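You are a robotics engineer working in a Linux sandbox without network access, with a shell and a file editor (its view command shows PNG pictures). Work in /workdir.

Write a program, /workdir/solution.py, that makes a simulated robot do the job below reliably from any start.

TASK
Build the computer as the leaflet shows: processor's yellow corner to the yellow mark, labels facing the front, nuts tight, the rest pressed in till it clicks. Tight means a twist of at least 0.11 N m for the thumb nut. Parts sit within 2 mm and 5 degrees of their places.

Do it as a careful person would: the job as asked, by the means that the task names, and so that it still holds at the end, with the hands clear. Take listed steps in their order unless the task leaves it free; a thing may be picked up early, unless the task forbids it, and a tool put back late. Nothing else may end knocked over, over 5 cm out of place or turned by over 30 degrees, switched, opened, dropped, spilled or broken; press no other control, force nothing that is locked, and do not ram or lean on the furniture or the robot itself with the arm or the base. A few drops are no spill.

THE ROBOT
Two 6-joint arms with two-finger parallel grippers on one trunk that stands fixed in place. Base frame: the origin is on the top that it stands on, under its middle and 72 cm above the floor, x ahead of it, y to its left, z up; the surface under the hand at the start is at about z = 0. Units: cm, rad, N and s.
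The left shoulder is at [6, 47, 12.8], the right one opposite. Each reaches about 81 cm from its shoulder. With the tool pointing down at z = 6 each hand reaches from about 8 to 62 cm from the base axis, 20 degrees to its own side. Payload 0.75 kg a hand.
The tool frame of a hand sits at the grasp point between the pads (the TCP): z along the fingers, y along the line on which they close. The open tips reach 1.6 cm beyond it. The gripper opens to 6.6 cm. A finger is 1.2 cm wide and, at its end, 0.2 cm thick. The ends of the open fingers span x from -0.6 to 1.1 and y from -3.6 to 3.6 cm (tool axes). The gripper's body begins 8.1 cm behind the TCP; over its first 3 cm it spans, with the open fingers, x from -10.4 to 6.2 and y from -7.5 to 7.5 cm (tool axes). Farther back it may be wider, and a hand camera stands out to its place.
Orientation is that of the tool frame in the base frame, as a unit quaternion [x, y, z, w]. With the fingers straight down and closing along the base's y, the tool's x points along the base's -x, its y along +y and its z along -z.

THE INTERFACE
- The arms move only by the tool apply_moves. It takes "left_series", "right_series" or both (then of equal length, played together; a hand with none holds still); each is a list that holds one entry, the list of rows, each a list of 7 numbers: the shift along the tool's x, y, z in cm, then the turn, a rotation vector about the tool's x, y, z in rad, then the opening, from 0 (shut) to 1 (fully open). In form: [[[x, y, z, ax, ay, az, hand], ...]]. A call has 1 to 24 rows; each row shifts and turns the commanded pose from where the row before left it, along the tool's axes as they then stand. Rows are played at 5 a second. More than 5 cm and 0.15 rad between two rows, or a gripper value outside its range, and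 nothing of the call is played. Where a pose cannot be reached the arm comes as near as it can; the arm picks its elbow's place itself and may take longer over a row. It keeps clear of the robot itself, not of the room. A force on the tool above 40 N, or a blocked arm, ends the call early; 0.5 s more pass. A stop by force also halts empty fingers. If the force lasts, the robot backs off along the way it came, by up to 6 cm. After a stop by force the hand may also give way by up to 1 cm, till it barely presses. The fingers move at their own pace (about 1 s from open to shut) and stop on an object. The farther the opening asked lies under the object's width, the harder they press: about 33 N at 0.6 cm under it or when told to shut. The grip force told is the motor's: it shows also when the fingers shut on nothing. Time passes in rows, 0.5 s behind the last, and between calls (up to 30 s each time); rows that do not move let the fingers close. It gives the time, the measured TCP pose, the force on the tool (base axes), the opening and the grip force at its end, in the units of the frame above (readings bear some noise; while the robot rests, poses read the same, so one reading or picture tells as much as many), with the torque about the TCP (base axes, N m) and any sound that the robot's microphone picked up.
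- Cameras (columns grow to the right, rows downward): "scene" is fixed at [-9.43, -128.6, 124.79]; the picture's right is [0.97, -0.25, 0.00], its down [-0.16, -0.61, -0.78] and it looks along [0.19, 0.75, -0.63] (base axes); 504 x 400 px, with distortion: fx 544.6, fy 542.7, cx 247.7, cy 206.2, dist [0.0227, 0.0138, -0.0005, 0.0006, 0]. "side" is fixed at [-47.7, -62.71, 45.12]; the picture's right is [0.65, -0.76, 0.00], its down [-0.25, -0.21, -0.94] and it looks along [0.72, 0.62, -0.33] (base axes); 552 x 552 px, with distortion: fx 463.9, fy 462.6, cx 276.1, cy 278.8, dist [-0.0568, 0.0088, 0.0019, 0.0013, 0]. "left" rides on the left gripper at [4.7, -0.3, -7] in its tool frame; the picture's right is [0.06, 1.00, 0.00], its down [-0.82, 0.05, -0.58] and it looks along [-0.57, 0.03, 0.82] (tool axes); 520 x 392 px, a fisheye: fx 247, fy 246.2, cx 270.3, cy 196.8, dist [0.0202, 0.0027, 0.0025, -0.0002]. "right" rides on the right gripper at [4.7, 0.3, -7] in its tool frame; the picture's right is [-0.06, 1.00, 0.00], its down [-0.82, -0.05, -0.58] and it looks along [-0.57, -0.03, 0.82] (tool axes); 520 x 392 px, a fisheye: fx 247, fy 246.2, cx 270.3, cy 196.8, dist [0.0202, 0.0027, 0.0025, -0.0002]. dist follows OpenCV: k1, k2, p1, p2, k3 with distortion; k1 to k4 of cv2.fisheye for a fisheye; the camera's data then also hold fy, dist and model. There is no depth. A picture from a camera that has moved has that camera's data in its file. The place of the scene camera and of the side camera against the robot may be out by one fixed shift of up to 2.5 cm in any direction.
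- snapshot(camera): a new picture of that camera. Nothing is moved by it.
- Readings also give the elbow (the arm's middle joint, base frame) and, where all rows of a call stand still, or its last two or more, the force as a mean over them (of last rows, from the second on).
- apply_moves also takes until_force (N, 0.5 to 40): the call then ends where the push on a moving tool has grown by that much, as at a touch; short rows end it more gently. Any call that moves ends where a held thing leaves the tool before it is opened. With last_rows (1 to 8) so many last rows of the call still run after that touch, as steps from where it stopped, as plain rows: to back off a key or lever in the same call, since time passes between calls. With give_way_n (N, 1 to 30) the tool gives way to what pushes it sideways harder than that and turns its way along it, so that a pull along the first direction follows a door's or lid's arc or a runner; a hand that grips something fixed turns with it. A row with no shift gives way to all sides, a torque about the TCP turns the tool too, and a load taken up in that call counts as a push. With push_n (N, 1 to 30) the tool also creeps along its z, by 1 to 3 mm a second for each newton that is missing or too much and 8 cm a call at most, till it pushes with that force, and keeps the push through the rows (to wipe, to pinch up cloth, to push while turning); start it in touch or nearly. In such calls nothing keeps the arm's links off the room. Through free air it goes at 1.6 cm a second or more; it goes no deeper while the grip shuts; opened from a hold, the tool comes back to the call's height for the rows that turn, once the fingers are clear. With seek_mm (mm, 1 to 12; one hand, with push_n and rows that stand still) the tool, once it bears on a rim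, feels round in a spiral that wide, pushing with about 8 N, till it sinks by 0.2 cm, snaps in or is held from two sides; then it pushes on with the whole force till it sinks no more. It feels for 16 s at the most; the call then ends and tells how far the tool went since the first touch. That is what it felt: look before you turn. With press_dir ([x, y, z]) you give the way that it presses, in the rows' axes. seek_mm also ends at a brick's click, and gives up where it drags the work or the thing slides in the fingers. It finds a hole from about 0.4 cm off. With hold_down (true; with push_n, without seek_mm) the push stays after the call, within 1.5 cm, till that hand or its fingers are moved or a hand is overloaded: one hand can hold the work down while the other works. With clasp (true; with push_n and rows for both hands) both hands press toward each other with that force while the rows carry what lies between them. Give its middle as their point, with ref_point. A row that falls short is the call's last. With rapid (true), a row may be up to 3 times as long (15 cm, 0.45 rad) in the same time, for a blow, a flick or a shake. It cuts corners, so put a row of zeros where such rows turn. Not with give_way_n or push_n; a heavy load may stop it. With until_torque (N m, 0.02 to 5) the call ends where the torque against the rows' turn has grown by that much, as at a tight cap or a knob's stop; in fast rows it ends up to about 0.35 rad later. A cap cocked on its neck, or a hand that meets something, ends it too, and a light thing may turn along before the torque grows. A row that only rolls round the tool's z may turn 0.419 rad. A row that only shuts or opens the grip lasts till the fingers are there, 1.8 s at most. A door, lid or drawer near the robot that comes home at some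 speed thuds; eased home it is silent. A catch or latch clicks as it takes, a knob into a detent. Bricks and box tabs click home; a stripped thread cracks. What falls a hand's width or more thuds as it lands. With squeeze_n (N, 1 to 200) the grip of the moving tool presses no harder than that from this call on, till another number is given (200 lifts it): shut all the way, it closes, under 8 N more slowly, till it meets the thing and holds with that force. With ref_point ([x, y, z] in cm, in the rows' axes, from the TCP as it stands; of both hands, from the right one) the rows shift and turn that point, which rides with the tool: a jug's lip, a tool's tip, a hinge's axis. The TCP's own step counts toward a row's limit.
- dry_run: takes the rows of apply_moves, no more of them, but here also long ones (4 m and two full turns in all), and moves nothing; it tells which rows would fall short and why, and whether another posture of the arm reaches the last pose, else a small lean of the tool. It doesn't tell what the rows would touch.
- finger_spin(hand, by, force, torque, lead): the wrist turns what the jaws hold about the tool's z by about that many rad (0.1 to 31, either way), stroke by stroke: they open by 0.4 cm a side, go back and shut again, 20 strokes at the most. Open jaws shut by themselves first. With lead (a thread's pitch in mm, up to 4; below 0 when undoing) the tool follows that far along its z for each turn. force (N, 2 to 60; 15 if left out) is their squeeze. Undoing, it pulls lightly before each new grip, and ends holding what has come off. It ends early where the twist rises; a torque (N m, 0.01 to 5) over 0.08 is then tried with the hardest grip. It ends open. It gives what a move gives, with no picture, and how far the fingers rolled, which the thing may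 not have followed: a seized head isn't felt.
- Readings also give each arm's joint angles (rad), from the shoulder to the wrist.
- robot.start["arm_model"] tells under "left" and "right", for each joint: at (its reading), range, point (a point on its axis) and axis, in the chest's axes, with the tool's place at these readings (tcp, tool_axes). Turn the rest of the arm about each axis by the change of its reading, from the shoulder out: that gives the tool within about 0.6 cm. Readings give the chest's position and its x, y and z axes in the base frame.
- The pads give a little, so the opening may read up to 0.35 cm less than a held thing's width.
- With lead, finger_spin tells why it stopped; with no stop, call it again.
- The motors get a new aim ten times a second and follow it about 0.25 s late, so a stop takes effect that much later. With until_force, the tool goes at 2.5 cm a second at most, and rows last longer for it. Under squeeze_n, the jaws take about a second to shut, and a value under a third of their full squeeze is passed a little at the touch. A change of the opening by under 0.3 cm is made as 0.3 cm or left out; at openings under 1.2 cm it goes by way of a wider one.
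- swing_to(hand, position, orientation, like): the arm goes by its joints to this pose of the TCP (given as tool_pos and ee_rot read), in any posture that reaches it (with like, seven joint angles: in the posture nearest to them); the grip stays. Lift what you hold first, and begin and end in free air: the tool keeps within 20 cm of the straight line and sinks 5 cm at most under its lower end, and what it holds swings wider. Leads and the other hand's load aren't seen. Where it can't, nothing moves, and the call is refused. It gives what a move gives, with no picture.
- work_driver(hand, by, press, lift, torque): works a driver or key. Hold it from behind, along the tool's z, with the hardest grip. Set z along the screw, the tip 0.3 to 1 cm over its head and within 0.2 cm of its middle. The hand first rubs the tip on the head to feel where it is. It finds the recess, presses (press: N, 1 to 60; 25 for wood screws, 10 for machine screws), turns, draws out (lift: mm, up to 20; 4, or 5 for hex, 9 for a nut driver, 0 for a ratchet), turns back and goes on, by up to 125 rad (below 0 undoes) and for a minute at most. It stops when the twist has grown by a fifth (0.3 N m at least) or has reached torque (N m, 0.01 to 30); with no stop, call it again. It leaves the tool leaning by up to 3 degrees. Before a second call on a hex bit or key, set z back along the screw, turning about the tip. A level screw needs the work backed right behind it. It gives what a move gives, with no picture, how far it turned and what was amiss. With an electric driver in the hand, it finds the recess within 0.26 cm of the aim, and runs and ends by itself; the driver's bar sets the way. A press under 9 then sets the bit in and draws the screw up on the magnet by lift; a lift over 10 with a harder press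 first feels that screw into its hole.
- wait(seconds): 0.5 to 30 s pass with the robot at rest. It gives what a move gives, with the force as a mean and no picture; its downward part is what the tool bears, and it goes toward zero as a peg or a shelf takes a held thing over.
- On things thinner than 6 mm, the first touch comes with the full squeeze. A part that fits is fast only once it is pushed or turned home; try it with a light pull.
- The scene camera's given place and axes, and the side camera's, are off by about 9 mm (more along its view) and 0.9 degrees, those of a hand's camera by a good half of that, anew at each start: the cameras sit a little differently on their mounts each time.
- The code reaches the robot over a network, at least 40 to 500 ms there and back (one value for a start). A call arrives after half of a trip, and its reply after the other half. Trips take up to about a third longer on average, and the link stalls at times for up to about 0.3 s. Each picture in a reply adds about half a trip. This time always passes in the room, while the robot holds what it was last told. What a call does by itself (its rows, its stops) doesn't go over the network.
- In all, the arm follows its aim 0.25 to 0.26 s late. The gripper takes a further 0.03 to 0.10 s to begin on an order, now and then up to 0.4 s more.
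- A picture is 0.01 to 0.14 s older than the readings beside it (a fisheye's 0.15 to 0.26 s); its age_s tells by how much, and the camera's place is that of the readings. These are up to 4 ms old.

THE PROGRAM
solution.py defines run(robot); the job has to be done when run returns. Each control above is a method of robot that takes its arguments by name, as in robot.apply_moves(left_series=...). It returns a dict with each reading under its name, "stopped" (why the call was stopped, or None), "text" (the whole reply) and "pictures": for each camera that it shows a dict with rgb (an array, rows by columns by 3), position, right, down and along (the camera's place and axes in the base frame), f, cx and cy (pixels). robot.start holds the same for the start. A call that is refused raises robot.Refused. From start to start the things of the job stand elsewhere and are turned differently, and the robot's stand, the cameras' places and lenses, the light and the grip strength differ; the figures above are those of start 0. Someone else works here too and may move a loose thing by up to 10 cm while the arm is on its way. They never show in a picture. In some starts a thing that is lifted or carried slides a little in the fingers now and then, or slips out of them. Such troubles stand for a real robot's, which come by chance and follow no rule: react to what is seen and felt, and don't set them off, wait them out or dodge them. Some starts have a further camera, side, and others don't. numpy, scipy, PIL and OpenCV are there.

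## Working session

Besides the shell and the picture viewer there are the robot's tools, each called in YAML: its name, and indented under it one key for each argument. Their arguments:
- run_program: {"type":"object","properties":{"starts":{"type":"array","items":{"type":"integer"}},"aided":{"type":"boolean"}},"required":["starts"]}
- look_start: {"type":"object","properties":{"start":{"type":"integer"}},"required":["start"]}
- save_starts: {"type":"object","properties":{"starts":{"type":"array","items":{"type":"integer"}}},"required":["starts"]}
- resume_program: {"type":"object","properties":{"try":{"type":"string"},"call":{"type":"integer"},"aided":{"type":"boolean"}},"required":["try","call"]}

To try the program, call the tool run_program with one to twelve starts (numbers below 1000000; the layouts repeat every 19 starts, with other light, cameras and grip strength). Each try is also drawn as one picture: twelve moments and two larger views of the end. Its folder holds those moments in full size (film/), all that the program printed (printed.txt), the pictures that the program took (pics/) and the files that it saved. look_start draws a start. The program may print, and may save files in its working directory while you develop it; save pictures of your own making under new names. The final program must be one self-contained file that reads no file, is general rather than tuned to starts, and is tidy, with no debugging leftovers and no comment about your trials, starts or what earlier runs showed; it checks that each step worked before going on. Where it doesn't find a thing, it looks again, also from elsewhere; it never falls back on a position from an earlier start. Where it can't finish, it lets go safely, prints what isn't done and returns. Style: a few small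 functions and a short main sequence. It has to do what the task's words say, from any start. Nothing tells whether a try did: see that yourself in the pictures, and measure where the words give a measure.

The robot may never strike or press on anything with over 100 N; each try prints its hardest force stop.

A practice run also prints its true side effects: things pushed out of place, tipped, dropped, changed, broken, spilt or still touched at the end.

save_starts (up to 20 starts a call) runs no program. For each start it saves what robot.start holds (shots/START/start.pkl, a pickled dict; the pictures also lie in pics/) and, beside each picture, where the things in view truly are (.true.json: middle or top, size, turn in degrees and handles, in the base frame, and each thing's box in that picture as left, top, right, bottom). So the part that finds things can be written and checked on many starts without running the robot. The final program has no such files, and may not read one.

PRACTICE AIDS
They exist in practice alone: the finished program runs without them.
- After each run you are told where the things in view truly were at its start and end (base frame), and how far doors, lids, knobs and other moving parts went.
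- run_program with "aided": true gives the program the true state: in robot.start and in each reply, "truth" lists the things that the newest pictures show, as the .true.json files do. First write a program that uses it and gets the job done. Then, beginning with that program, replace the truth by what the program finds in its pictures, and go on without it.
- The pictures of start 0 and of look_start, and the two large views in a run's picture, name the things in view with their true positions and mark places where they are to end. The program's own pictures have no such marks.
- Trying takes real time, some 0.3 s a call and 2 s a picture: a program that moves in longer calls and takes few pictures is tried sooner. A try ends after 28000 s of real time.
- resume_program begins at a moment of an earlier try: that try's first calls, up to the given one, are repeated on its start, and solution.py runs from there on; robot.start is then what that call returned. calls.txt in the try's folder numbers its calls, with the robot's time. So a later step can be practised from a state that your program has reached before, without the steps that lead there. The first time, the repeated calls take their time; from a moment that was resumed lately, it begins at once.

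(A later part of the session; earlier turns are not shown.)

run_program:
  starts: [217,218,219,221]

```text
start 217: the program ran to its end; ended at 3307 s after 1815 calls; force stops 1, the hardest at 40 N; side effects: none; picture: runs/081_start217/film.png
truly, at the start (base frame, cm): processor middle [25.8, -21.4, 1.5], turned -6.0 degrees; heat sink middle [60.6, -23.6, 1.7], turned 21.0 degrees; thumb nut middle [31.6, -19.0, 2.6], turned -86.0 degrees; thumb nut middle [31.9, -22.5, 2.6], turned -86.0 degrees; thumb nut middle [32.1, -26.0, 2.6], turned -86.0 degrees; thumb nut middle [33.7, -39.0, 1.0], turned -109.0 degrees; cooling fan middle [12.0, -20.3, 0.8], turned -61.0 degrees; memory stick middle [33.5, 31.1, 2.3], turned -1.0 degrees; memory stick middle [33.5, 26.6, 2.3], turned -1.0 degrees; graphics card middle [33.6, 41.2, 4.1], turned -91.0 degrees; network card middle [25.7, 48.4, 0.4], turned -4.0 degrees; disk drive middle [36.6, -33.2, 5.6], turned -86.0 degrees; disk drive middle [41.2, -32.9, 5.6], turned -86.0 degrees; coin cell middle [26.0, -26.2, 1.5], turned -86.0 degrees; beeper middle [29.7, -34.7, 1.2], turned -166.0 degrees; mainboard frame middle [33.8, 4.0, 2.5], turned -90.0 degrees
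truly, at the end (base frame, cm): processor middle [35.3, 5.1, 2.5], turned -90.0 degrees; heat sink middle [35.4, 5.0, 4.4], turned -90.0 degrees; thumb nut middle [38.3, 9.7, 5.3], turned -12.0 degrees; thumb nut middle [32.3, 0.3, 5.3], turned -113.0 degrees; thumb nut middle [32.3, 9.7, 5.3], turned 38.0 degrees; thumb nut middle [38.3, 0.3, 5.3], turned -11.0 degrees; cooling fan middle [35.4, 5.0, 6.5], turned 180.0 degrees; memory stick middle [25.7, 5.4, 3.9], turned -90.0 degrees; memory stick middle [27.9, 5.5, 4.0], turned -90.0 degrees; graphics card middle [35.5, 14.8, 5.9], turned -90.0 degrees; network card middle [39.2, 18.7, 5.5], turned -90.0 degrees; disk drive middle [29.5, -6.7, 6.6], turned -90.0 degrees; disk drive middle [37.5, -6.7, 6.6], turned -90.0 degrees; coin cell middle [26.9, 17.0, 2.4], turned -129.0 degrees; beeper middle [25.5, 14.0, 2.6], turned 46.0 degrees; card holder middle [33.5, 34.3, 1.3], turned -90.0 degrees
beeper: pressed, but no click was heard
memory stick: trying again, as the memory stick is stuck
All parts are built in.

start 218: the program ran to its end; ended at 2854 s after 1659 calls; force stops 0; side effects: none; picture: runs/081_start218/film.png
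truly, at the start (base frame, cm): processor middle [27.2, -24.0, 1.5], turned -9.0 degrees; heat sink middle [11.2, -28.2, 1.7], turned -90.0 degrees; thumb nut middle [33.1, -21.8, 2.6], turned -89.0 degrees; thumb nut middle [33.2, -25.3, 2.6], turned -89.0 degrees; thumb nut middle [33.3, -28.8, 2.6], turned -89.0 degrees; thumb nut middle [33.4, -32.3, 2.6], turned -89.0 degrees; cooling fan middle [46.6, -39.1, 1.2], turned -88.0 degrees; memory stick middle [33.5, 35.2, 2.3], turned 33.0 degrees; memory stick middle [36.0, 31.4, 2.3], turned 33.0 degrees; graphics card middle [28.0, 43.7, 4.1], turned -57.0 degrees; network card middle [47.1, 5.5, 0.4], turned 88.0 degrees; disk drive middle [37.5, -36.2, 5.6], turned -89.0 degrees; disk drive middle [42.1, -36.1, 5.6], turned -89.0 degrees; coin cell middle [27.2, -28.8, 1.5], turned -89.0 degrees; beeper middle [15.1, 0.1, 0.6], turned -128.0 degrees; mainboard frame middle [33.8, 4.0, 2.5], turned -90.0 degrees
truly, at the end (base frame, cm): processor middle [35.3, 5.1, 2.5], turned -90.0 degrees; heat sink middle [35.2, 5.2, 4.4], turned -90.0 degrees; thumb nut middle [38.2, 9.8, 5.3], turned -72.0 degrees; thumb nut middle [32.2, 0.4, 5.3], turned -139.0 degrees; thumb nut middle [32.2, 9.8, 5.3], turned 37.0 degrees; thumb nut middle [38.2, 0.4, 5.3], turned -61.0 degrees; cooling fan middle [35.2, 5.2, 6.5], turned 180.0 degrees; memory stick middle [25.6, 5.5, 3.9], turned -90.0 degrees; memory stick middle [27.8, 5.5, 3.9], turned -90.0 degrees; graphics card middle [35.5, 14.8, 5.9], turned -90.0 degrees; network card middle [39.2, 18.7, 5.5], turned -90.0 degrees; disk drive middle [29.4, -6.6, 6.6], turned -90.0 degrees; disk drive middle [37.4, -6.6, 6.6], turned -90.0 degrees; coin cell middle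 [26.9, 17.1, 2.4], turned -132.0 degrees; beeper middle [25.5, 14.1, 2.6], turned 22.0 degrees; card holder middle [31.7, 37.8, 1.3], turned -58.0 degrees
network card: trying again, as the network card lies too tightly
All parts are built in.

start 219: the program ran to its end; ended at 3484 s after 1775 calls; force stops 1, the hardest at 56 N; side effects: none; picture: runs/081_start219/film.png
truly, at the start (base frame, cm): processor middle [30.9, -19.4, 1.5], turned -20.0 degrees; heat sink middle [52.6, -29.0, 1.8], turned -45.0 degrees; thumb nut middle [37.1, -18.5, 2.6], turned -100.0 degrees; thumb nut middle [36.5, -22.0, 2.6], turned -100.0 degrees; thumb nut middle [35.9, -25.4, 2.6], turned -100.0 degrees; thumb nut middle [32.9, -38.1, 1.0], turned -130.0 degrees; cooling fan middle [27.8, -31.7, 1.4], turned 151.0 degrees; memory stick middle [31.3, 36.2, 2.3], turned -33.0 degrees; memory stick middle [28.9, 32.4, 2.3], turned -33.0 degrees; graphics card middle [36.8, 44.7, 4.1], turned -123.0 degrees; network card middle [28.6, 42.2, 1.0], turned 158.0 degrees; disk drive middle [38.5, -33.5, 5.6], turned -100.0 degrees; disk drive middle [43.0, -34.4, 5.6], turned -100.0 degrees; coin cell middle [29.9, -24.1, 1.5], turned -100.0 degrees; beeper middle [13.7, -27.8, 0.6], turned 64.0 degrees; mainboard frame middle [33.8, 4.0, 2.5], turned -90.0 degrees
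truly, at the end (base frame, cm): processor middle [35.4, 4.5, 2.5], turned -90.0 degrees; heat sink middle [35.5, 4.6, 4.4], turned -90.0 degrees; thumb nut middle [38.5, 9.2, 5.3], turned -5.0 degrees; thumb nut middle [32.4, -0.2, 5.3], turned -4.0 degrees; thumb nut middle [32.5, 9.2, 5.3], turned 22.0 degrees; thumb nut middle [38.4, -0.2, 5.3], turned 89.0 degrees; cooling fan middle [35.5, 4.6, 6.5], turned -1.0 degrees; memory stick middle [25.9, 5.0, 4.0], turned -90.0 degrees; memory stick middle [28.0, 5.0, 3.9], turned -90.0 degrees; graphics card middle [35.7, 14.3, 5.9], turned -90.0 degrees; network card middle [39.4, 18.2, 5.5], turned -90.0 degrees; disk drive middle [29.6, -7.2, 6.6], turned -90.0 degrees; disk drive middle [37.6, -7.2, 6.6], turned -90.0 degrees; coin cell middle [27.1, 16.6, 2.4], turned 112.0 degrees; beeper middle [25.7, 13.6, 2.6], turned -98.0 degrees; card holder middle [32.6, 38.4, 1.3], turned -123.0 degrees
processor: trying again, as the processor is not where it was
thumb nut: trying again, as the right hand was held up
memory stick: trying again, as the memory stick did not go in
All parts are built in.

start 221: the program ran to its end; ended at 2773 s after 1561 calls; force stops 0; side effects: none; picture: runs/081_start221/film.png
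truly, at the start (base frame, cm): processor middle [28.2, -18.7, 1.5], turned -8.0 degrees; heat sink middle [25.1, -43.2, 1.7], turned 26.0 degrees; thumb nut middle [34.4, -15.2, 1.5], turned 58.0 degrees; thumb nut middle [34.2, -20.0, 2.6], turned -88.0 degrees; thumb nut middle [34.4, -23.5, 2.6], turned -88.0 degrees; thumb nut middle [34.5, -27.0, 2.6], turned -88.0 degrees; cooling fan middle [9.2, -29.5, 0.8], turned 159.0 degrees; memory stick middle [38.1, 35.6, 2.3], turned -8.0 degrees; memory stick middle [37.4, 31.2, 2.3], turned -8.0 degrees; graphics card middle [39.5, 45.7, 4.1], turned -98.0 degrees; network card middle [15.8, 19.3, 0.4], turned 160.0 degrees; disk drive middle [38.7, -30.8, 5.6], turned -88.0 degrees; disk drive middle [43.3, -30.6, 5.6], turned -88.0 degrees; coin cell middle [28.3, -23.5, 1.5], turned -88.0 degrees; beeper middle [52.1, -38.3, 0.6], turned 45.0 degrees; mainboard frame middle [33.8, 4.0, 2.5], turned -90.0 degrees
truly, at the end (base frame, cm): processor middle [35.3, 4.9, 2.5], turned -90.0 degrees; heat sink middle [35.4, 5.0, 4.4], turned -90.0 degrees; thumb nut middle [38.3, 9.6, 5.3], turned -63.0 degrees; thumb nut middle [32.3, 0.2, 5.3], turned 105.0 degrees; thumb nut middle [32.3, 9.6, 5.3], turned -113.0 degrees; thumb nut middle [38.3, 0.2, 5.3], turned -87.0 degrees; cooling fan middle [35.4, 5.0, 6.5], turned 0.0 degrees; memory stick middle [25.7, 5.3, 3.9], turned -90.0 degrees; memory stick middle [27.9, 5.3, 3.9], turned -90.0 degrees; graphics card middle [35.6, 14.6, 5.9], turned -90.0 degrees; network card middle [39.3, 18.5, 5.5], turned -90.0 degrees; disk drive middle [29.4, -6.8, 6.6], turned -90.0 degrees; disk drive middle [37.4, -6.8, 6.6], turned -90.0 degrees; coin cell middle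 [27.0, 16.9, 2.4], turned 63.0 degrees; beeper middle [25.6, 13.9, 2.6], turned -16.0 degrees; card holder middle [38.5, 38.6, 1.3], turned -98.0 degrees
All parts are built in.
```

```bash
cd /workdir
ls runs/081_start217 | head; grep -n -i "click" runs/081_start217/calls.txt | head -40; head -5 runs/081_start217/calls.txt; grep -n "no click" -B22 -A6 solution.py | head -120
```

```text
calls.txt
film
film.png
pics
printed.txt
solution.py
1 4.0 s apply_moves
2 7.9 s apply_moves
3 9.1 s wait
4 9.3 s snapshot
5 15.7 s apply_moves
2062-    cell.go(arm, arm.ik(shift(z=rise) @ cell.board.at @ poses[number]))
2063-    cell.widen(arm)
2064-    shots = cell.shoot(arm)
2065-    measure(cell, shots, None, (8, 5, 3, 2))
2066-    if find_again(cell, shots, cell.board):
2067-        raise Trouble("the board has been moved")
2068-    return arm, cell.board.at @ poses[number]
2069-
2070-
2071-def press_home(cell, part):
2072-    """Presses a part that lies in its socket with two fingertips; tells whether it clicked, and cannot have done so leaning."""
2073-    spot, axis, spread = part.kind.presser
2074-    arm, aim = hover(cell, part, pose(np.roll(np.eye(3), axis - 1, 0), spot + 0.4 * Z) @ SWIVELS @ shift(*-TIP), spread, 2.8)
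2075-    aside = (carry(part.at, spot) - carry(cell.board.at @ seating(cell, part), spot))[:2]
2076-    arm.grip(spread)
2077-    reach(arm, shift(*aside) @ aim, 1.0, 0.1)
2078-    arm.clicked = False
2079-    arm.line(shift(z=-0.4) @ arm.tool, 0.5, 0 * Z)
2080-    press_in(arm, shift(z=part.seat[2, 3] + spot[2] - carry(aim, TIP)[2]) @ aim @ inv(arm.trim), 32, aside)
2081-    withdraw(arm)
2082-    part.presses += 1 + arm.clicked
2083-    if not arm.clicked:
2084:        print(f"{part.name}: pressed, but no click was heard")
2085-    return arm.clicked and part.kind.stands
2086-
2087-
2088-STROKE, FREE_TURN = 2.85, 33                    # rad: the wrist's roll to either side, and how far a nut turns well short of its seat
2089-NUT_GRIP, NUT_OFFSET, NUT_CLEAR = 3.15, 0.28, 3.1   # cm: the tips' height on a nut, its distance from the roll axis in a firm grip, the opening
2090-
```

run_program:
  starts: [222,224,225,226]

```text
start 222: the program ran to its end; ended at 3090 s after 1584 calls; force stops 0; side effects: none; picture: runs/082_start222/film.png
truly, at the start (base frame, cm): processor middle [20.3, -19.3, 1.5], turned -10.0 degrees; heat sink middle [34.0, -21.8, 2.3], turned -87.0 degrees; thumb nut middle [26.3, -17.3, 2.6], turned -90.0 degrees; thumb nut middle [26.3, -20.8, 2.6], turned -90.0 degrees; thumb nut middle [26.3, -24.3, 2.6], turned -90.0 degrees; thumb nut middle [26.3, -27.8, 2.6], turned -90.0 degrees; cooling fan middle [35.0, -45.5, 0.8], turned 108.0 degrees; memory stick middle [29.0, 30.2, 2.3], turned -6.0 degrees; memory stick middle [28.5, 25.7, 2.3], turned -6.0 degrees; graphics card middle [30.1, 40.2, 4.1], turned -96.0 degrees; network card middle [27.5, 45.8, 0.5], turned 147.0 degrees; disk drive middle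 [30.3, -31.8, 5.6], turned -90.0 degrees; disk drive middle [34.9, -31.8, 5.6], turned -90.0 degrees; coin cell middle [20.2, -24.1, 1.5], turned -90.0 degrees; beeper middle [25.7, -40.8, 0.6], turned -36.0 degrees; mainboard frame middle [33.8, 4.0, 2.5], turned -90.0 degrees
truly, at the end (base frame, cm): processor middle [35.3, 4.5, 2.5], turned -90.0 degrees; heat sink middle [35.3, 4.4, 4.4], turned 90.0 degrees; thumb nut middle [38.4, 9.1, 5.3], turned -78.0 degrees; thumb nut middle [32.3, -0.2, 5.3], turned -66.0 degrees; thumb nut middle [32.4, 9.2, 5.3], turned 15.0 degrees; thumb nut middle [38.3, -0.3, 5.3], turned 0.0 degrees; cooling fan middle [35.3, 4.4, 6.5], turned 0.0 degrees; memory stick middle [25.7, 4.9, 3.9], turned -90.0 degrees; memory stick middle [28.0, 4.9, 3.9], turned -90.0 degrees; graphics card middle [35.6, 14.2, 5.9], turned -90.0 degrees; network card middle [39.4, 18.1, 5.5], turned -90.0 degrees; disk drive middle [29.4, -7.2, 6.6], turned -90.0 degrees; disk drive middle [37.4, -7.3, 6.6], turned -91.0 degrees; coin cell middle [27.0, 16.5, 2.4], turned -46.0 degrees; beeper middle [25.6, 13.5, 2.6], turned 9.0 degrees; card holder middle [29.3, 32.9, 1.3], turned -97.0 degrees
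network card: trying again, as the network card lies too tightly
All parts are built in.

start 224: the program ran to its end; ended at 3044 s after 1746 calls; force stops 0; side effects: none; picture: runs/082_start224/film.png
truly, at the start (base frame, cm): processor middle [21.1, -24.5, 1.5], turned -12.0 degrees; heat sink middle [51.8, -32.7, 1.7], turned 179.0 degrees; thumb nut middle [27.2, -22.6, 2.6], turned -92.0 degrees; thumb nut middle [27.1, -26.1, 2.6], turned -92.0 degrees; thumb nut middle [27.0, -29.6, 2.6], turned -92.0 degrees; thumb nut middle [25.7, -41.8, 1.5], turned -152.0 degrees; cooling fan middle [39.0, -24.0, 1.4], turned 1.0 degrees; memory stick middle [29.5, 30.8, 2.3], turned 9.0 degrees; memory stick middle [30.2, 26.3, 2.3], turned 9.0 degrees; graphics card middle [28.0, 40.8, 4.1], turned -81.0 degrees; network card middle [52.8, 23.7, 0.4], turned -122.0 degrees; disk drive middle [30.8, -37.2, 5.6], turned -92.0 degrees; disk drive middle [35.4, -37.4, 5.6], turned -92.0 degrees; coin cell middle [20.9, -29.3, 1.5], turned -92.0 degrees; beeper middle [5.5, -9.0, 0.6], turned 59.0 degrees; mainboard frame middle [28.8, -1.0, 2.5], turned -90.0 degrees
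truly, at the end (base frame, cm): heat sink middle [30.3, -0.2, 4.4], turned -91.0 degrees; thumb nut middle [33.4, 4.4, 5.3], turned 61.0 degrees; thumb nut middle [27.2, -4.9, 5.3], turned -23.0 degrees; thumb nut middle [27.4, 4.5, 5.3], turned -25.0 degrees; thumb nut middle [33.2, -5.0, 5.3], turned -49.0 degrees; cooling fan middle [30.3, -0.2, 6.5], turned 89.0 degrees; memory stick middle [20.7, 0.4, 3.9], turned -91.0 degrees; memory stick middle [23.0, 0.3, 3.9], turned -91.0 degrees; graphics card middle [30.7, 9.5, 5.9], turned -91.0 degrees; network card middle [34.5, 13.3, 5.5], turned -91.0 degrees; disk drive middle [24.3, -11.8, 6.6], turned -92.0 degrees; disk drive middle [32.3, -12.0, 6.6], turned -91.0 degrees; coin cell middle [22.2, 11.9, 2.4], turned 132.0 degrees; beeper middle [20.7, 9.0, 2.6], turned 88.0 degrees; card holder middle [29.0, 33.7, 1.3], turned -82.0 degrees; parts holder middle [28.6, -30.0, 1.3], turned -93.0 degrees
thumb nut: trying again, as the thumb nut is stuck
thumb nut: trying again, as the thumb nut did not go in
thumb nut: trying again, as the thumb nut is stuck
memory stick: trying again, as the memory stick did not go in
memory stick: trying again, as the memory stick did not go in
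All parts are built in.

start 225: the program ran to its end; ended at 3144 s after 1770 calls; force stops 0; side effects: none; picture: runs/082_start225/film.png
truly, at the start (base frame, cm): processor middle [23.0, -18.1, 1.5], turned -11.0 degrees; heat sink middle [15.2, -31.6, 1.8], turned -13.0 degrees; thumb nut middle [29.0, -16.2, 2.6], turned -91.0 degrees; thumb nut middle [29.0, -19.7, 2.6], turned -91.0 degrees; thumb nut middle [28.9, -23.2, 2.6], turned -91.0 degrees; thumb nut middle [28.3, -30.7, 1.5], turned -79.0 degrees; cooling fan middle [53.3, -32.8, 0.8], turned 180.0 degrees; memory stick middle [29.6, 34.5, 2.3], turned -23.0 degrees; memory stick middle [27.8, 30.4, 2.3], turned -23.0 degrees; graphics card middle [33.5, 43.8, 4.1], turned -113.0 degrees; network card middle [38.8, 29.2, 1.0], turned 24.0 degrees; disk drive middle [32.7, -30.8, 5.6], turned -91.0 degrees; disk drive middle [37.3, -30.9, 5.6], turned -91.0 degrees; coin cell middle [22.8, -22.9, 1.5], turned -91.0 degrees; beeper middle [44.9, -28.7, 0.6], turned 168.0 degrees; mainboard frame middle [33.8, 4.0, 2.5], turned -90.0 degrees
truly, at the end (base frame, cm): processor middle [35.5, 4.8, 2.5], turned -90.0 degrees; heat sink middle [35.4, 4.8, 4.4], turned -90.0 degrees; thumb nut middle [38.5, 9.5, 5.3], turned -11.0 degrees; thumb nut middle [32.5, 0.1, 5.3], turned 75.0 degrees; thumb nut middle [32.5, 9.5, 5.3], turned 21.0 degrees; thumb nut middle [38.5, 0.1, 5.3], turned 116.0 degrees; cooling fan middle [35.4, 4.8, 6.5], turned -180.0 degrees; memory stick middle [25.9, 5.2, 3.9], turned -90.0 degrees; memory stick middle [28.1, 5.2, 4.0], turned -90.0 degrees; graphics card middle [35.7, 14.6, 5.9], turned -90.0 degrees; network card middle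 [39.4, 18.5, 5.5], turned -89.0 degrees; disk drive middle [29.7, -6.9, 6.6], turned -90.0 degrees; disk drive middle [37.7, -6.9, 6.6], turned -90.0 degrees; coin cell middle [27.0, 16.8, 2.4], turned -150.0 degrees; beeper middle [25.7, 13.8, 2.6], turned 78.0 degrees; card holder middle [30.7, 37.1, 1.3], turned -113.0 degrees
processor: trying again, as the right arm was stopped: stopped in row 1 (right hand): the held thing left the tool; the commanded pose is now the measured one
processor: trying again, as the processor has slipped out
processor: trying again, as the left arm was stopped: stopped in row 14 (left hand): the held thing left the tool; the commanded pose is now the measured one
thumb nut: trying again, as the thumb nut did not go in
All parts are built in.

start 226: the program ran to its end; ended at 2952 s after 1613 calls; force stops 0; side effects: none; picture: runs/082_start226/film.png
truly, at the start (base frame, cm): processor middle [29.8, -18.5, 1.5], turned -13.0 degrees; heat sink middle [43.3, -21.8, 2.3], turned -90.0 degrees; thumb nut middle [34.8, -15.2, 1.5], turned 28.0 degrees; thumb nut middle [35.7, -20.3, 2.6], turned -93.0 degrees; thumb nut middle [35.5, -23.8, 2.6], turned -93.0 degrees; thumb nut middle [34.4, -30.0, 1.5], turned 102.0 degrees; cooling fan middle [38.3, -44.2, 0.8], turned 85.0 degrees; memory stick middle [31.0, 34.6, 2.3], turned 34.0 degrees; memory stick middle [33.5, 31.0, 2.3], turned 34.0 degrees; graphics card middle [25.3, 43.0, 4.1], turned -56.0 degrees; network card middle [34.5, 41.4, 2.3], turned 125.0 degrees; disk drive middle [39.0, -31.6, 5.6], turned -93.0 degrees; disk drive middle [43.6, -31.8, 5.6], turned -93.0 degrees; coin cell middle [29.4, -23.3, 1.5], turned -93.0 degrees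; beeper middle [19.1, -23.3, 0.6], turned -117.0 degrees; mainboard frame middle [33.8, 4.0, 2.5], turned -90.0 degrees
truly, at the end (base frame, cm): processor middle [35.4, 4.6, 2.5], turned -90.0 degrees; heat sink middle [35.4, 4.6, 4.4], turned 91.0 degrees; thumb nut middle [38.3, 9.3, 5.3], turned -143.0 degrees; thumb nut middle [32.3, -0.1, 5.3], turned -41.0 degrees; thumb nut middle [32.3, 9.3, 5.3], turned 26.0 degrees; thumb nut middle [38.3, -0.1, 5.3], turned 170.0 degrees; cooling fan middle [35.4, 4.6, 6.5], turned 1.0 degrees; memory stick middle [25.7, 5.0, 3.9], turned -90.0 degrees; memory stick middle [27.9, 5.0, 3.9], turned -90.0 degrees; graphics card middle [35.6, 14.3, 5.9], turned -90.0 degrees; network card middle [39.3, 18.2, 5.5], turned -90.0 degrees; disk drive middle [29.5, -7.1, 6.6], turned -90.0 degrees; disk drive middle [37.5, -7.1, 6.6], turned -90.0 degrees; coin cell middle [27.0, 16.6, 2.4], turned -167.0 degrees; beeper middle [25.6, 13.6, 2.6], turned 121.0 degrees; card holder middle [29.6, 37.1, 1.3], turned -56.0 degrees
All parts are built in.
```

```bash
cd /workdir
cat dev/v9.py; ls runs/082_start224/pics | grep png | head -60 | tr '\n' ' '; echo; ls runs/081_start217/pics | grep png | wc -l; cat runs/081_start217/printed.txt
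```

```text
import sys,cv2,numpy as np
run=sys.argv[1]; ims=[]
for n in sys.argv[2:]:
    im=cv2.imread(f'/workdir/runs/{run}/pics/{n}.png'); im=np.ascontiguousarray((255*(im/255.)**.7).astype(np.uint8)[::-1,::-1]); cv2.putText(im,n,(2,14),0,.5,(0,255,255),1); ims.append(im)
while len(ims)%3: ims.append(ims[0]*0)
cv2.imwrite('/workdir/tmp/m.png',np.vstack([np.hstack(ims[i:i+3]) for i in range(0,len(ims),3)]))
000_left.png 000_right.png 000_scene.png 000_side.png 005_right.png 012_right.png 016_right.png 023_right.png 027_right.png 031_right.png 037_right.png 040_right.png 044_right.png 049_right.png 053_right.png 058_right.png 063_left.png 068_left.png 072_left.png 079_left.png 084_left.png 089_left.png 092_left.png 096_left.png 099_left.png 1005_left.png 1006_right.png 1011_left.png 1012_right.png 1019_left.png 1020_right.png 1032_right.png 103_left.png 106_left.png 110_left.png 1120_right.png 1124_right.png 1128_right.png 1137_right.png 1142_left.png 1143_right.png 1150_left.png 1151_right.png 1160_left.png 1161_right.png 116_right.png 1174_left.png 1178_left.png 1186_left.png 1198_left.png 1200_left.png 1205_left.png 1206_right.png 120_right.png 1213_left.png 1214_right.png 1233_left.png 1236_left.png 1242_left.png 1253_left.png 
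281
beeper: pressed, but no click was heard
memory stick: trying again, as the memory stick is stuck
All parts are built in.
```

run_program:
  starts: [227,228,230,231]

```text
start 227: the program ran to its end; ended at 2910 s after 1650 calls; force stops 0; side effects: none; picture: runs/083_start227/film.png
truly, at the start (base frame, cm): processor middle [30.3, -18.3, 1.5], turned -12.0 degrees; heat sink middle [43.9, -21.4, 2.3], turned -89.0 degrees; thumb nut middle [36.3, -16.6, 2.6], turned -92.0 degrees; thumb nut middle [36.2, -20.1, 2.6], turned -92.0 degrees; thumb nut middle [36.1, -23.6, 2.6], turned -92.0 degrees; thumb nut middle [38.2, -41.1, 0.9], turned 64.0 degrees; cooling fan middle [50.2, -42.7, 0.8], turned -86.0 degrees; memory stick middle [29.8, 32.0, 2.3], turned -14.0 degrees; memory stick middle [28.7, 27.6, 2.3], turned -14.0 degrees; graphics card middle [32.2, 41.8, 4.1], turned -104.0 degrees; network card middle [18.3, 30.3, 0.9], turned -135.0 degrees; disk drive middle [39.8, -31.2, 5.6], turned -92.0 degrees; disk drive middle [44.4, -31.4, 5.6], turned -92.0 degrees; coin cell middle [30.0, -23.1, 1.5], turned -92.0 degrees; beeper middle [17.1, -7.5, 0.6], turned -48.0 degrees; mainboard frame middle [33.8, 4.0, 2.5], turned -90.0 degrees
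truly, at the end (base frame, cm): processor middle [35.4, 4.5, 2.5], turned -90.0 degrees; heat sink middle [35.4, 4.7, 4.4], turned 90.0 degrees; thumb nut middle [38.4, 9.3, 5.3], turned -31.0 degrees; thumb nut middle [32.4, -0.1, 5.3], turned 157.0 degrees; thumb nut middle [32.4, 9.3, 5.3], turned -126.0 degrees; thumb nut middle [38.4, -0.1, 5.3], turned -179.0 degrees; cooling fan middle [35.4, 4.7, 6.5], turned -90.0 degrees; memory stick middle [25.8, 5.0, 3.9], turned -90.0 degrees; memory stick middle [28.0, 5.0, 3.9], turned -90.0 degrees; graphics card middle [35.6, 14.3, 5.9], turned -90.0 degrees; network card middle [39.3, 18.2, 5.5], turned -90.0 degrees; disk drive middle [29.6, -7.1, 6.6], turned -90.0 degrees; disk drive middle [37.6, -7.1, 6.6], turned -90.0 degrees; coin cell middle [27.0, 16.6, 2.4], turned -138.0 degrees; beeper middle [25.6, 13.6, 2.6], turned 131.0 degrees; card holder middle [30.4, 34.7, 1.3], turned -104.0 degrees
graphics card: trying again, as the graphics card has slipped out
All parts are built in.

start 228: the program ran to its end; ended at 3388 s after 1532 calls; force stops 0; side effects: none; picture: runs/083_start228/film.png
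truly, at the start (base frame, cm): processor middle [23.2, -18.5, 1.5], turned -13.0 degrees; heat sink middle [45.1, -31.8, 1.8], turned -60.0 degrees; thumb nut middle [29.3, -16.8, 2.6], turned -93.0 degrees; thumb nut middle [29.2, -20.3, 2.6], turned -93.0 degrees; thumb nut middle [29.0, -23.8, 2.6], turned -93.0 degrees; thumb nut middle [28.8, -27.3, 2.6], turned -93.0 degrees; cooling fan middle [9.3, -20.4, 0.8], turned -150.0 degrees; memory stick middle [27.7, 35.3, 2.3], turned 0.0 degrees; memory stick middle [27.7, 30.8, 2.3], turned 0.0 degrees; graphics card middle [27.8, 45.5, 4.1], turned -90.0 degrees; network card middle [24.3, 41.4, 1.7], turned 160.0 degrees; disk drive middle [32.6, -31.5, 5.6], turned -93.0 degrees; disk drive middle [37.2, -31.7, 5.6], turned -93.0 degrees; coin cell middle [22.9, -23.3, 1.5], turned -93.0 degrees; beeper middle [14.6, -30.2, 0.6], turned 24.0 degrees; parts holder middle [30.4, -25.4, 1.3], turned -93.0 degrees
truly, at the end (base frame, cm): processor middle [30.3, 5.0, 2.5], turned -90.0 degrees; heat sink middle [30.3, 5.1, 4.4], turned -90.0 degrees; thumb nut middle [33.3, 9.7, 5.3], turned -149.0 degrees; thumb nut middle [27.3, 0.3, 5.3], turned 7.0 degrees; thumb nut middle [27.3, 9.7, 5.3], turned 71.0 degrees; thumb nut middle [33.3, 0.3, 5.3], turned -7.0 degrees; cooling fan middle [30.3, 5.1, 6.5], turned 0.0 degrees; memory stick middle [20.7, 5.4, 4.0], turned -90.0 degrees; memory stick middle [22.9, 5.4, 3.9], turned -90.0 degrees; graphics card middle [30.5, 14.8, 5.9], turned -90.0 degrees; network card middle [34.2, 18.7, 5.5], turned -90.0 degrees; disk drive middle [24.5, -6.7, 6.6], turned -90.0 degrees; disk drive middle [32.5, -6.7, 6.6], turned -90.0 degrees; coin cell middle [21.9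, 17.0, 2.4], turned 178.0 degrees; beeper middle [20.5, 14.0, 2.6], turned -104.0 degrees; card holder middle [27.7, 38.2, 1.3], turned -90.0 degrees
network card: trying again, as the network card lies too tightly
All parts are built in.

start 230: the program ran to its end; ended at 3318 s after 1724 calls; force stops 0; side effects: none; picture: runs/083_start230/film.png
truly, at the start (base frame, cm): processor middle [28.2, -21.1, 1.5], turned -9.0 degrees; heat sink middle [44.1, -20.7, 2.3], turned -76.0 degrees; thumb nut middle [34.2, -19.0, 2.6], turned -89.0 degrees; thumb nut middle [34.3, -22.5, 2.6], turned -89.0 degrees; thumb nut middle [34.3, -26.0, 2.6], turned -89.0 degrees; thumb nut middle [34.3, -29.5, 2.6], turned -89.0 degrees; cooling fan middle [14.3, -18.0, 0.8], turned 150.0 degrees; memory stick middle [26.5, 33.7, 2.3], turned -10.0 degrees; memory stick middle [25.7, 29.3, 2.3], turned -10.0 degrees; graphics card middle [28.3, 43.7, 4.1], turned -100.0 degrees; network card middle [47.1, 13.7, 0.4], turned 89.0 degrees; disk drive middle [38.4, -33.5, 5.6], turned -89.0 degrees; disk drive middle [43.0, -33.5, 5.6], turned -89.0 degrees; coin cell middle [28.2, -25.9, 1.5], turned -89.0 degrees; beeper middle [11.7, -31.3, 0.6], turned -145.0 degrees; mainboard frame middle [33.8, 4.0, 2.5], turned -90.0 degrees
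truly, at the end (base frame, cm): processor middle [35.2, 5.0, 2.5], turned -90.0 degrees; heat sink middle [35.2, 4.9, 4.4], turned 90.0 degrees; thumb nut middle [38.2, 9.6, 5.3], turned -61.0 degrees; thumb nut middle [32.2, 0.3, 5.3], turned -136.0 degrees; thumb nut middle [32.2, 9.7, 5.3], turned 10.0 degrees; thumb nut middle [38.2, 0.2, 5.3], turned -89.0 degrees; cooling fan middle [35.2, 4.9, 6.5], turned -90.0 degrees; memory stick middle [25.6, 5.4, 3.9], turned -90.0 degrees; memory stick middle [27.8, 5.4, 3.9], turned -90.0 degrees; graphics card middle [35.5, 14.7, 5.9], turned -90.0 degrees; network card middle [39.2, 18.6, 5.5], turned -90.0 degrees; disk drive middle [29.3, -6.7, 6.6], turned -91.0 degrees; disk drive middle [37.3, -6.7, 6.6], turned -91.0 degrees; coin cell middle [26.9, 17.0, 2.4], turned -63.0 degrees; card holder middle [26.9, 36.5, 1.3], turned -101.0 degrees; parts holder middle [35.8, -27.5, 1.3], turned -90.0 degrees
thumb nut: trying again, as the thumb nut did not go in
All parts are built in.

start 231: the program ran to its end; ended at 3070 s after 1638 calls; force stops 0; side effects: none; picture: runs/083_start231/film.png
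truly, at the start (base frame, cm): processor middle [27.3, -19.5, 1.5], turned -10.0 degrees; heat sink middle [8.0, -21.2, 1.7], turned 41.0 degrees; thumb nut middle [33.3, -17.5, 2.6], turned -90.0 degrees; thumb nut middle [33.3, -21.0, 2.6], turned -90.0 degrees; thumb nut middle [33.3, -24.5, 2.6], turned -90.0 degrees; thumb nut middle [33.3, -28.0, 2.6], turned -90.0 degrees; cooling fan middle [58.5, -23.3, 0.8], turned 94.0 degrees; memory stick middle [30.5, 35.3, 2.3], turned -19.0 degrees; memory stick middle [29.1, 31.0, 2.3], turned -19.0 degrees; graphics card middle [33.7, 44.9, 4.1], turned -109.0 degrees; network card middle [26.8, 42.2, 1.0], turned -51.0 degrees; disk drive middle [37.3, -32.0, 5.6], turned -90.0 degrees; disk drive middle [41.9, -32.0, 5.6], turned -90.0 degrees; coin cell middle [27.2, -24.3, 1.5], turned -90.0 degrees; beeper middle [22.6, -38.6, 0.6], turned 93.0 degrees; mainboard frame middle [33.8, 4.0, 2.5], turned -90.0 degrees
truly, at the end (base frame, cm): processor middle [35.3, 4.4, 2.5], turned -91.0 degrees; heat sink middle [35.3, 4.5, 4.4], turned -91.0 degrees; thumb nut middle [38.4, 9.0, 5.3], turned -2.0 degrees; thumb nut middle [32.2, -0.3, 5.3], turned 102.0 degrees; thumb nut middle [32.4, 9.1, 5.3], turned 20.0 degrees; thumb nut middle [38.2, -0.4, 5.3], turned -88.0 degrees; cooling fan middle [35.3, 4.5, 6.5], turned 179.0 degrees; memory stick middle [25.7, 5.0, 3.9], turned -91.0 degrees; memory stick middle [27.9, 4.9, 3.9], turned -91.0 degrees; graphics card middle [35.7, 14.1, 5.9], turned -91.0 degrees; network card middle [39.5, 18.0, 5.5], turned -91.0 degrees; disk drive middle [29.3, -7.2, 6.6], turned -91.0 degrees; disk drive middle [37.3, -7.3, 6.6], turned -91.0 degrees; coin cell middle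 [27.1, 16.5, 2.4], turned -1.0 degrees; beeper middle [25.7, 13.6, 2.6], turned 169.0 degrees; card holder middle [31.3, 37.9, 1.3], turned -109.0 degrees
network card: trying again, as the network card lies too tightly
All parts are built in.
```

```bash
cd /workdir
for r in 082_start224 083_start230 081_start217; do echo $r; ls runs/$r/pics | grep png | sed 's/.png//' | sort -n | head -110 | tr '\n' ' '; echo; done; sed -n '/^def run/,$p' solution.py; grep -n "^def \(review\|build\|install\|check\|snug\|deliver\|finish\|verify\)" solution.py
```

```text
082_start224
000_left 000_right 000_scene 000_side 005_right 012_right 016_right 023_right 027_right 031_right 037_right 040_right 044_right 049_right 053_right 058_right 063_left 068_left 072_left 079_left 084_left 089_left 092_left 096_left 099_left 103_left 106_left 110_left 116_right 120_right 126_right 136_right 144_left 145_right 153_left 154_right 159_left 160_right 174_left 188_right 192_right 198_right 207_right 214_left 215_right 224_left 225_right 229_left 230_right 241_left 257_right 261_right 268_right 277_right 282_left 283_right 288_left 289_right 300_right 305_right 309_right 312_right 317_right 329_right 333_left 334_right 340_left 341_right 348_left 349_right 352_left 353_right 367_right 370_right 375_right 379_right 386_right 400_right 416_right 419_right 425_right 435_right 447_right 450_right 457_right 469_right 473_left 474_right 483_left 484_right 492_left 493_right 507_right 595_right 598_right 603_right 615_right 617_right 622_left 623_right 630_left 631_right 635_left 636_right 649_left 739_right 742_right 748_right 762_right 770_right 
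083_start230
000_left 000_right 000_scene 000_side 005_right 011_right 015_right 022_right 029_right 033_right 037_right 041_right 046_right 050_right 054_right 058_right 065_left 070_left 075_left 082_left 089_left 092_left 096_left 101_left 104_left 108_left 111_left 116_left 121_right 124_right 131_right 140_right 150_right 153_right 160_left 169_left 173_left 174_right 178_left 179_right 194_left 209_right 213_right 219_right 227_right 237_right 240_right 248_left 259_left 264_left 265_right 273_left 274_right 280_left 281_right 288_left 289_right 295_left 300_left 304_left 305_right 309_left 310_right 314_left 315_right 321_left 322_right 331_left 345_right 349_right 354_right 363_right 372_right 375_right 382_left 393_left 397_left 398_right 407_left 408_right 415_left 416_right 420_left 421_right 434_left 438_left 444_right 448_right 453_right 463_right 470_left 471_right 478_left 479_right 487_left 488_right 492_left 493_right 507_left 510_left 514_right 518_right 523_right 535_right 537_right 541_left 542_right 550_left 551_right 556_left 
081_start217
000_left 000_right 000_scene 000_side 005_right 010_right 018_right 025_right 031_right 035_right 039_right 042_right 046_right 050_right 053_right 057_right 062_left 066_left 073_left 077_left 083_left 087_left 090_left 094_left 097_left 101_left 104_left 108_left 114_right 119_right 126_right 138_right 149_right 153_right 161_left 172_left 176_left 177_right 185_left 186_right 200_left 219_left 223_left 226_left 248_right 252_right 259_right 269_right 280_right 283_right 291_left 306_left 312_left 313_right 318_left 319_right 322_left 323_right 336_left 352_right 355_right 363_right 373_right 382_right 386_right 392_left 403_left 409_left 410_right 417_left 418_right 429_left 433_left 438_right 441_right 445_right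 457_right 461_left 462_right 471_left 472_right 478_left 479_right 491_left 494_left 499_left 508_left 514_left 515_right 522_left 523_right 528_left 529_right 542_left 545_left 549_left 560_left 564_left 565_right 571_left 572_right 576_left 577_right 581_left 582_right 587_left 588_right 602_left 605_left 610_right 
def run_down(arm, part, head):
    """Turns a nut by one stroke: quickly, or near its seat slowly and in a firm grip. Tells whether it met the seat."""
    near = part.turned > FREE_TURN
    take_nut(arm, head @ shift(x=-0.15 if near else -0.1), 200 if near else 22)
    arm.line(shift(z=-0.06) @ arm.tool, push=-2 * Z)
    if near:
        free = all(arm.roll(angle, 0.135, 2, until_torque=0.06) and arm.twist() < 0.12 for angle in (0, STROKE))
    else:
        free = arm.roll(STROKE, until_torque=0.06)
    part.turned += arm.read[5] + STROKE
    if arm.width < 1.5:
        raise Trouble("the thumb nut slipped from the fingers")
    arm.relax()
    return not free


def twist_tight(arm):
    """Turns a seated nut on slowly, till the fingers slip on it; gives the twist (N m) that it took, less the wrist's friction."""
    twists = []
    for _ in range(9):
        arm.roll(arm.aim[5] + 0.08, 0.03, 2)
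        twists.append(arm.twist() - 0.035)
    return np.sort(twists)[-3:].mean()


def tighten(cell, part):
    """Takes a nut that stands on its stud from straight above and turns it, stroke by stroke; tells whether it is tight."""
    arm, aim = hover(cell, part, shift(z=NUT_GRIP) @ np.array([turn(1, 0), turn(1, 3)]) @ DOWN @ shift(z=-TIP[2]), 1.77, 1.9)
    aim, travel, arm.trim = aim @ inv(arm.trim), aim[2, 3] - part.seat[2, 3] - NUT_GRIP - TIP[2], np.eye(4)
    aim = aim @ turn(2, np.degrees(arm.offset.value[5] - STROKE - arm.ik(aim)[5]))
    arm.grip(NUT_CLEAR)
    arm.roll(-STROKE)
    reach(arm, shift(z=1.4) @ aim, 1.0, 0.14)
    seated, firm = False, 0
    try:
        for _ in range(20):
            head = shift(z=-min(0.0105 * part.turned, travel)) @ aim
            if not seated:
                seated = run_down(arm, part, head)
                continue
            take_nut(arm, head @ shift(x=-NUT_OFFSET), 200)
            twist = twist_tight(arm)
            if arm.width < 1.5:
                raise Trouble("the thumb nut slipped from the fingers")
            seated, firm = twist > 0.06, firm + (twist > 0.125)
            if firm == 2:
                break
        part.turned *= seated
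        return seated and firm > 0
    finally:
        arm.grip(NUT_CLEAR, squeeze_n=200)
        withdraw(arm)


def fasten(cell, part):
    """Presses or screws home a part that lies loose at its seat; tells whether that was done."""
    return tighten(cell, part) if part.shape is NUT else part.kind.presser and press_home(cell, part)


def seating(cell, part):
    """The seat of a part in the board's frame, turned as the part lies."""
    return min(part.seat @ part.kind.alike, key=lambda seat: apart(cell.board.at @ seat, part.at)[1])


def offset(cell, part):
    """How a lying part is off its seat: sideways and upward (cm) and in angle (degrees)."""
    off = inv(cell.board.at @ seating(cell, part)) @ part.at
    return np.hypot(*off[:2, 3]), off[2, 3], np.degrees(np.arccos(min(off[2, 2], 1))) if part.kind.alike is ROUND else apart(off, np.eye(4))[1]


def snug(cell, part):
    return np.all(np.less(offset(cell, part), part.kind.play or ((0.2, 0.15, 5) if part.kind.stands else (0.3, 0.2, 4))))


def advance(cell, part):
    """Takes the next step with a part, by where it is; tells whether it is built in."""
    if part.holder:
        inspect(cell, part)
        return deliver(cell, part, None)
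    if part.turned:
        return tighten(cell, part)
    shots = pinpoint(cell, part)
    if part.shape is BEEPER and not part.presses:
        tell_ends(cell, part, shots)
    if part.shape is PROCESSOR and part.at[2, 2] > 0.8:
        tell_corner(part, shots)
    aside, up, angle = offset(cell, part)
    if part.kind.play:
        return (snug(cell, part) and (aside < 0.14 or part.attempts > 6)) or deliver(cell, part, shots)
    if part.presses > 1 and part.kind.presser and snug(cell, part):
        return True
    jammed = part.presses > 1 and up > 0.2 and part.shape is not COIN
    fits = aside < (0.7 if part.shape is COIN else 0.35) and up < part.kind.entry + 0.2 and angle < (10 if part.kind.stands else 4)
    return fasten(cell, part) if fits and not jammed else deliver(cell, part, shots)


def recover(cell):
    """Notes what has been lost from the hands, and backs them off from what they are close to."""
    for arm in cell.arms:
        part = arm.load
        if part and (arm.lost or arm.width < part.kind.grasps[1][part.grasp] - 0.5):
            part.put(shift(*held_at(part)[:2, 3]), 1)
            arm.load = None
        arm.lost = False
        if cell.room(arm, arm.joints[None], cell.ground()) < 1:
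            with contextlib.suppress(Trouble):
                reach(arm, shift(z=2) @ arm.tool @ arm.trim, 1.0, 1) if arm.load else withdraw(arm)


def merge(cell, part):
    """Counts a part as a piece of the board. The heat sink has some play on its studs, and the fan's seat goes with it."""
    at = seating(cell, part)
    if part.shape is SINK:
        at = at @ level(inv(cell.board.at @ at) @ part.at)
        next(fan for fan in cell.parts if fan.shape is FAN).seat = at @ shift(z=SINK_TOP)
    cell.built[part], part.base = at, None
    cell.reshape_board()


def build(cell, step):
    """Builds in the parts of one step. One that cannot be taken waits for the others."""
    while step:
        part = step[0]
        part.attempts += 1
        if part.attempts > 14:
            raise Trouble(f"the {part.name} could not be built in")
        try:
            if part.holder and part.attempts % 4 == 0 and part.kind.stands and not from_beneath(part):
                set_down(cell, part, resting(cell, part), 0.5)
            if advance(cell, part):
                merge(cell, step.pop(0))
        except (Trouble, ValueError) as trouble:
            print(f"{part.name}: trying again, as {trouble}")
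            recover(cell)
            if not part.holder and part not in riders(cell, cell.board, cell.board.at):
                step.append(step.pop(0))


def knocked(cell, part):
    """Looks at a tall part in its slot, trying each lean; tells whether it is clearly off its seat."""
    shots, axis = close_shots(cell, part), np.argmax((part.shape.high - part.shape.low)[:2])
    measure(cell, shots, None, (8, 5, 3, 2))
    views = seeing([Evidence(shot, staged(shot, known(cell, [part]))) for shot in shots], carry(part.at, part.shape.middle))
    poses = np.array([cell.board.at @ part.seat @ turn(axis, lean) for lean in sorted(range(-48, 49, 4), key=abs)])
    part.put(poses[support(views, part.shape, poses)[0].argmax()], 0.3, 0.05)
    share = refine(cell, shots, part)[0]
    return share < 0.25 or (share > 0.6 and not snug(cell, part))


def review(cell):
    """Checks the tall parts, as later moves may have knocked them; one that is twice seen off its seat is built in anew."""
    for part in [part for part in cell.built if not part.kind.stands]:
        part.put(cell.board.at @ cell.built.pop(part), 0.3, 0.05)
        cell.reshape_board()
        try:
            loose = all(knocked(cell, part) for _ in range(2))
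        except (Trouble, ValueError):
            loose = False
        if loose:
            part.attempts = 1
            build(cell, [part])
        else:
            merge(cell, part)


def retire(cell):
    """Empties both hands and takes them out of the way."""
    for arm in cell.arms:
        with contextlib.suppress(Trouble):
            if arm.load:
                set_down(cell, arm.load, resting(cell, arm.load), 0.5)
            cell.clear_away(arm)
            cell.widen(arm)


# ---------------------------------------------------------------- the job

def run(robot):
    cell = Cell(robot)
    try:
        survey(cell)
        for step in cell.steps:
            build(cell, step)
            review(cell)
        print("All parts are built in.")
    except (Trouble, robot.Refused) as trouble:
        print(f"Stopping, as {trouble}. Not built in: {', '.join(part.name for part in cell.parts if part not in cell.built)}.")
    retire(cell)
1963:def check_hold(part, planned):
1987:def check_face(cell, part):
2027:def deliver(cell, part, shots):
2179:def snug(cell, part):
2228:def build(cell, step):
2258:def review(cell):
```

```bash
cd /workdir; sed -n 2150,2270p solution.py; grep -n "def press_in" -A32 solution.py
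```

```text
            twist = twist_tight(arm)
            if arm.width < 1.5:
                raise Trouble("the thumb nut slipped from the fingers")
            seated, firm = twist > 0.06, firm + (twist > 0.125)
            if firm == 2:
                break
        part.turned *= seated
        return seated and firm > 0
    finally:
        arm.grip(NUT_CLEAR, squeeze_n=200)
        withdraw(arm)


def fasten(cell, part):
    """Presses or screws home a part that lies loose at its seat; tells whether that was done."""
    return tighten(cell, part) if part.shape is NUT else part.kind.presser and press_home(cell, part)


def seating(cell, part):
    """The seat of a part in the board's frame, turned as the part lies."""
    return min(part.seat @ part.kind.alike, key=lambda seat: apart(cell.board.at @ seat, part.at)[1])


def offset(cell, part):
    """How a lying part is off its seat: sideways and upward (cm) and in angle (degrees)."""
    off = inv(cell.board.at @ seating(cell, part)) @ part.at
    return np.hypot(*off[:2, 3]), off[2, 3], np.degrees(np.arccos(min(off[2, 2], 1))) if part.kind.alike is ROUND else apart(off, np.eye(4))[1]


def snug(cell, part):
    return np.all(np.less(offset(cell, part), part.kind.play or ((0.2, 0.15, 5) if part.kind.stands else (0.3, 0.2, 4))))


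def advance(cell, part):
    """Takes the next step with a part, by where it is; tells whether it is built in."""
    if part.holder:
        inspect(cell, part)
        return deliver(cell, part, None)
    if part.turned:
        return tighten(cell, part)
    shots = pinpoint(cell, part)
    if part.shape is BEEPER and not part.presses:
        tell_ends(cell, part, shots)
    if part.shape is PROCESSOR and part.at[2, 2] > 0.8:
        tell_corner(part, shots)
    aside, up, angle = offset(cell, part)
    if part.kind.play:
        return (snug(cell, part) and (aside < 0.14 or part.attempts > 6)) or deliver(cell, part, shots)
    if part.presses > 1 and part.kind.presser and snug(cell, part):
        return True
    jammed = part.presses > 1 and up > 0.2 and part.shape is not COIN
    fits = aside < (0.7 if part.shape is COIN else 0.35) and up < part.kind.entry + 0.2 and angle < (10 if part.kind.stands else 4)
    return fasten(cell, part) if fits and not jammed else deliver(cell, part, shots)


def recover(cell):
    """Notes what has been lost from the hands, and backs them off from what they are close to."""
    for arm in cell.arms:
        part = arm.load
        if part and (arm.lost or arm.width < part.kind.grasps[1][part.grasp] - 0.5):
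            part.put(shift(*held_at(part)[:2, 3]), 1)
            arm.load = None
        arm.lost = False
        if cell.room(arm, arm.joints[None], cell.ground()) < 1:
            with contextlib.suppress(Trouble):
                reach(arm, shift(z=2) @ arm.tool @ arm.trim, 1.0, 1) if arm.load else withdraw(arm)


def merge(cell, part):
    """Counts a part as a piece of the board. The heat sink has some play on its studs, and the fan's seat goes with it."""
    at = seating(cell, part)
    if part.shape is SINK:
        at = at @ level(inv(cell.board.at @ at) @ part.at)
        next(fan for fan in cell.parts if fan.shape is FAN).seat = at @ shift(z=SINK_TOP)
    cell.built[part], part.base = at, None
    cell.reshape_board()


def build(cell, step):
    """Builds in the parts of one step. One that cannot be taken waits for the others."""
    while step:
        part = step[0]
        part.attempts += 1
        if part.attempts > 14:
            raise Trouble(f"the {part.name} could not be built in")
        try:
            if part.holder and part.attempts % 4 == 0 and part.kind.stands and not from_beneath(part):
                set_down(cell, part, resting(cell, part), 0.5)
            if advance(cell, part):
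                merge(cell, step.pop(0))
        except (Trouble, ValueError) as trouble:
            print(f"{part.name}: trying again, as {trouble}")
            recover(cell)
            if not part.holder and part not in riders(cell, cell.board, cell.board.at):
                step.append(step.pop(0))


def knocked(cell, part):
    """Looks at a tall part in its slot, trying each lean; tells whether it is clearly off its seat."""
    shots, axis = close_shots(cell, part), np.argmax((part.shape.high - part.shape.low)[:2])
    measure(cell, shots, None, (8, 5, 3, 2))
    views = seeing([Evidence(shot, staged(shot, known(cell, [part]))) for shot in shots], carry(part.at, part.shape.middle))
    poses = np.array([cell.board.at @ part.seat @ turn(axis, lean) for lean in sorted(range(-48, 49, 4), key=abs)])
    part.put(poses[support(views, part.shape, poses)[0].argmax()], 0.3, 0.05)
    share = refine(cell, shots, part)[0]
    return share < 0.25 or (share > 0.6 and not snug(cell, part))


def review(cell):
    """Checks the tall parts, as later moves may have knocked them; one that is twice seen off its seat is built in anew."""
    for part in [part for part in cell.built if not part.kind.stands]:
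        part.put(cell.board.at @ cell.built.pop(part), 0.3, 0.05)
        cell.reshape_board()
        try:
            loose = all(knocked(cell, part) for _ in range(2))
        except (Trouble, ValueError):
            loose = False
        if loose:
            part.attempts = 1
            build(cell, [part])
        else:
1745:def press_in(arm, home, most, aside=(0, 0)):
1746-    """Presses down toward a tool pose, harder and harder, until there is a click or the fingers slip past it or aside.
1747-
1748-    It begins by so much aside, and so draws what it touches to the middle.
1749-    """
1750-    force = 0
1751-    while force <= most and not arm.clicked and (height := (arm.tool - home)[2, 3]) > -0.25:
1752-        if force > 8 and np.hypot(*(arm.tool - home)[:2, 3]) > 0.35 + np.hypot(*aside) / 2:
1753-            break
1754-        played = arm.line(shift(*np.multiply(aside, force < 8), height - 0.15) @ home, push=-force * Z)
1755-        force += 4 * (height - (arm.tool - home)[2, 3] < 0.1) if played else 99
1756-    arm.relax(4 * arm.clicked)
1757-
1758-
1759-def hold(arm, part, at, loose):
1760-    part.put(at, loose, 0.04, loose, 0.015, loose / 3, 0.015, holder=arm, pivot=PAD)
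1761-    arm.load, part.proofs = part, []
1762-
1763-
1764-def close_on(arm, part, number, grasp):
1765-    """Shuts the fingers on a part, which centres it between them; tells whether they hold it."""
1766-    width, at = part.kind.grasps[1][number], held_at(part) if part.holder else part.at
1767-    arm.grip(0)
1768-    if not width - 0.5 < arm.width < width + 0.25:
1769-        arm.grip(arm.width + 1.2)
1770-        return False
1771-    hold(arm, part, from_twist(to_twist(inv(arm.tool @ arm.trim) @ at @ grasp) * (1, 0, 1, 0, 1, 0)) @ inv(grasp), 0.15)
1772-    part.grasp = number
1773-    return True
1774-
1775-
1776-def withdraw(arm):
1777-    """Backs the open fingers off along their length, or upward where that is not possible."""
```

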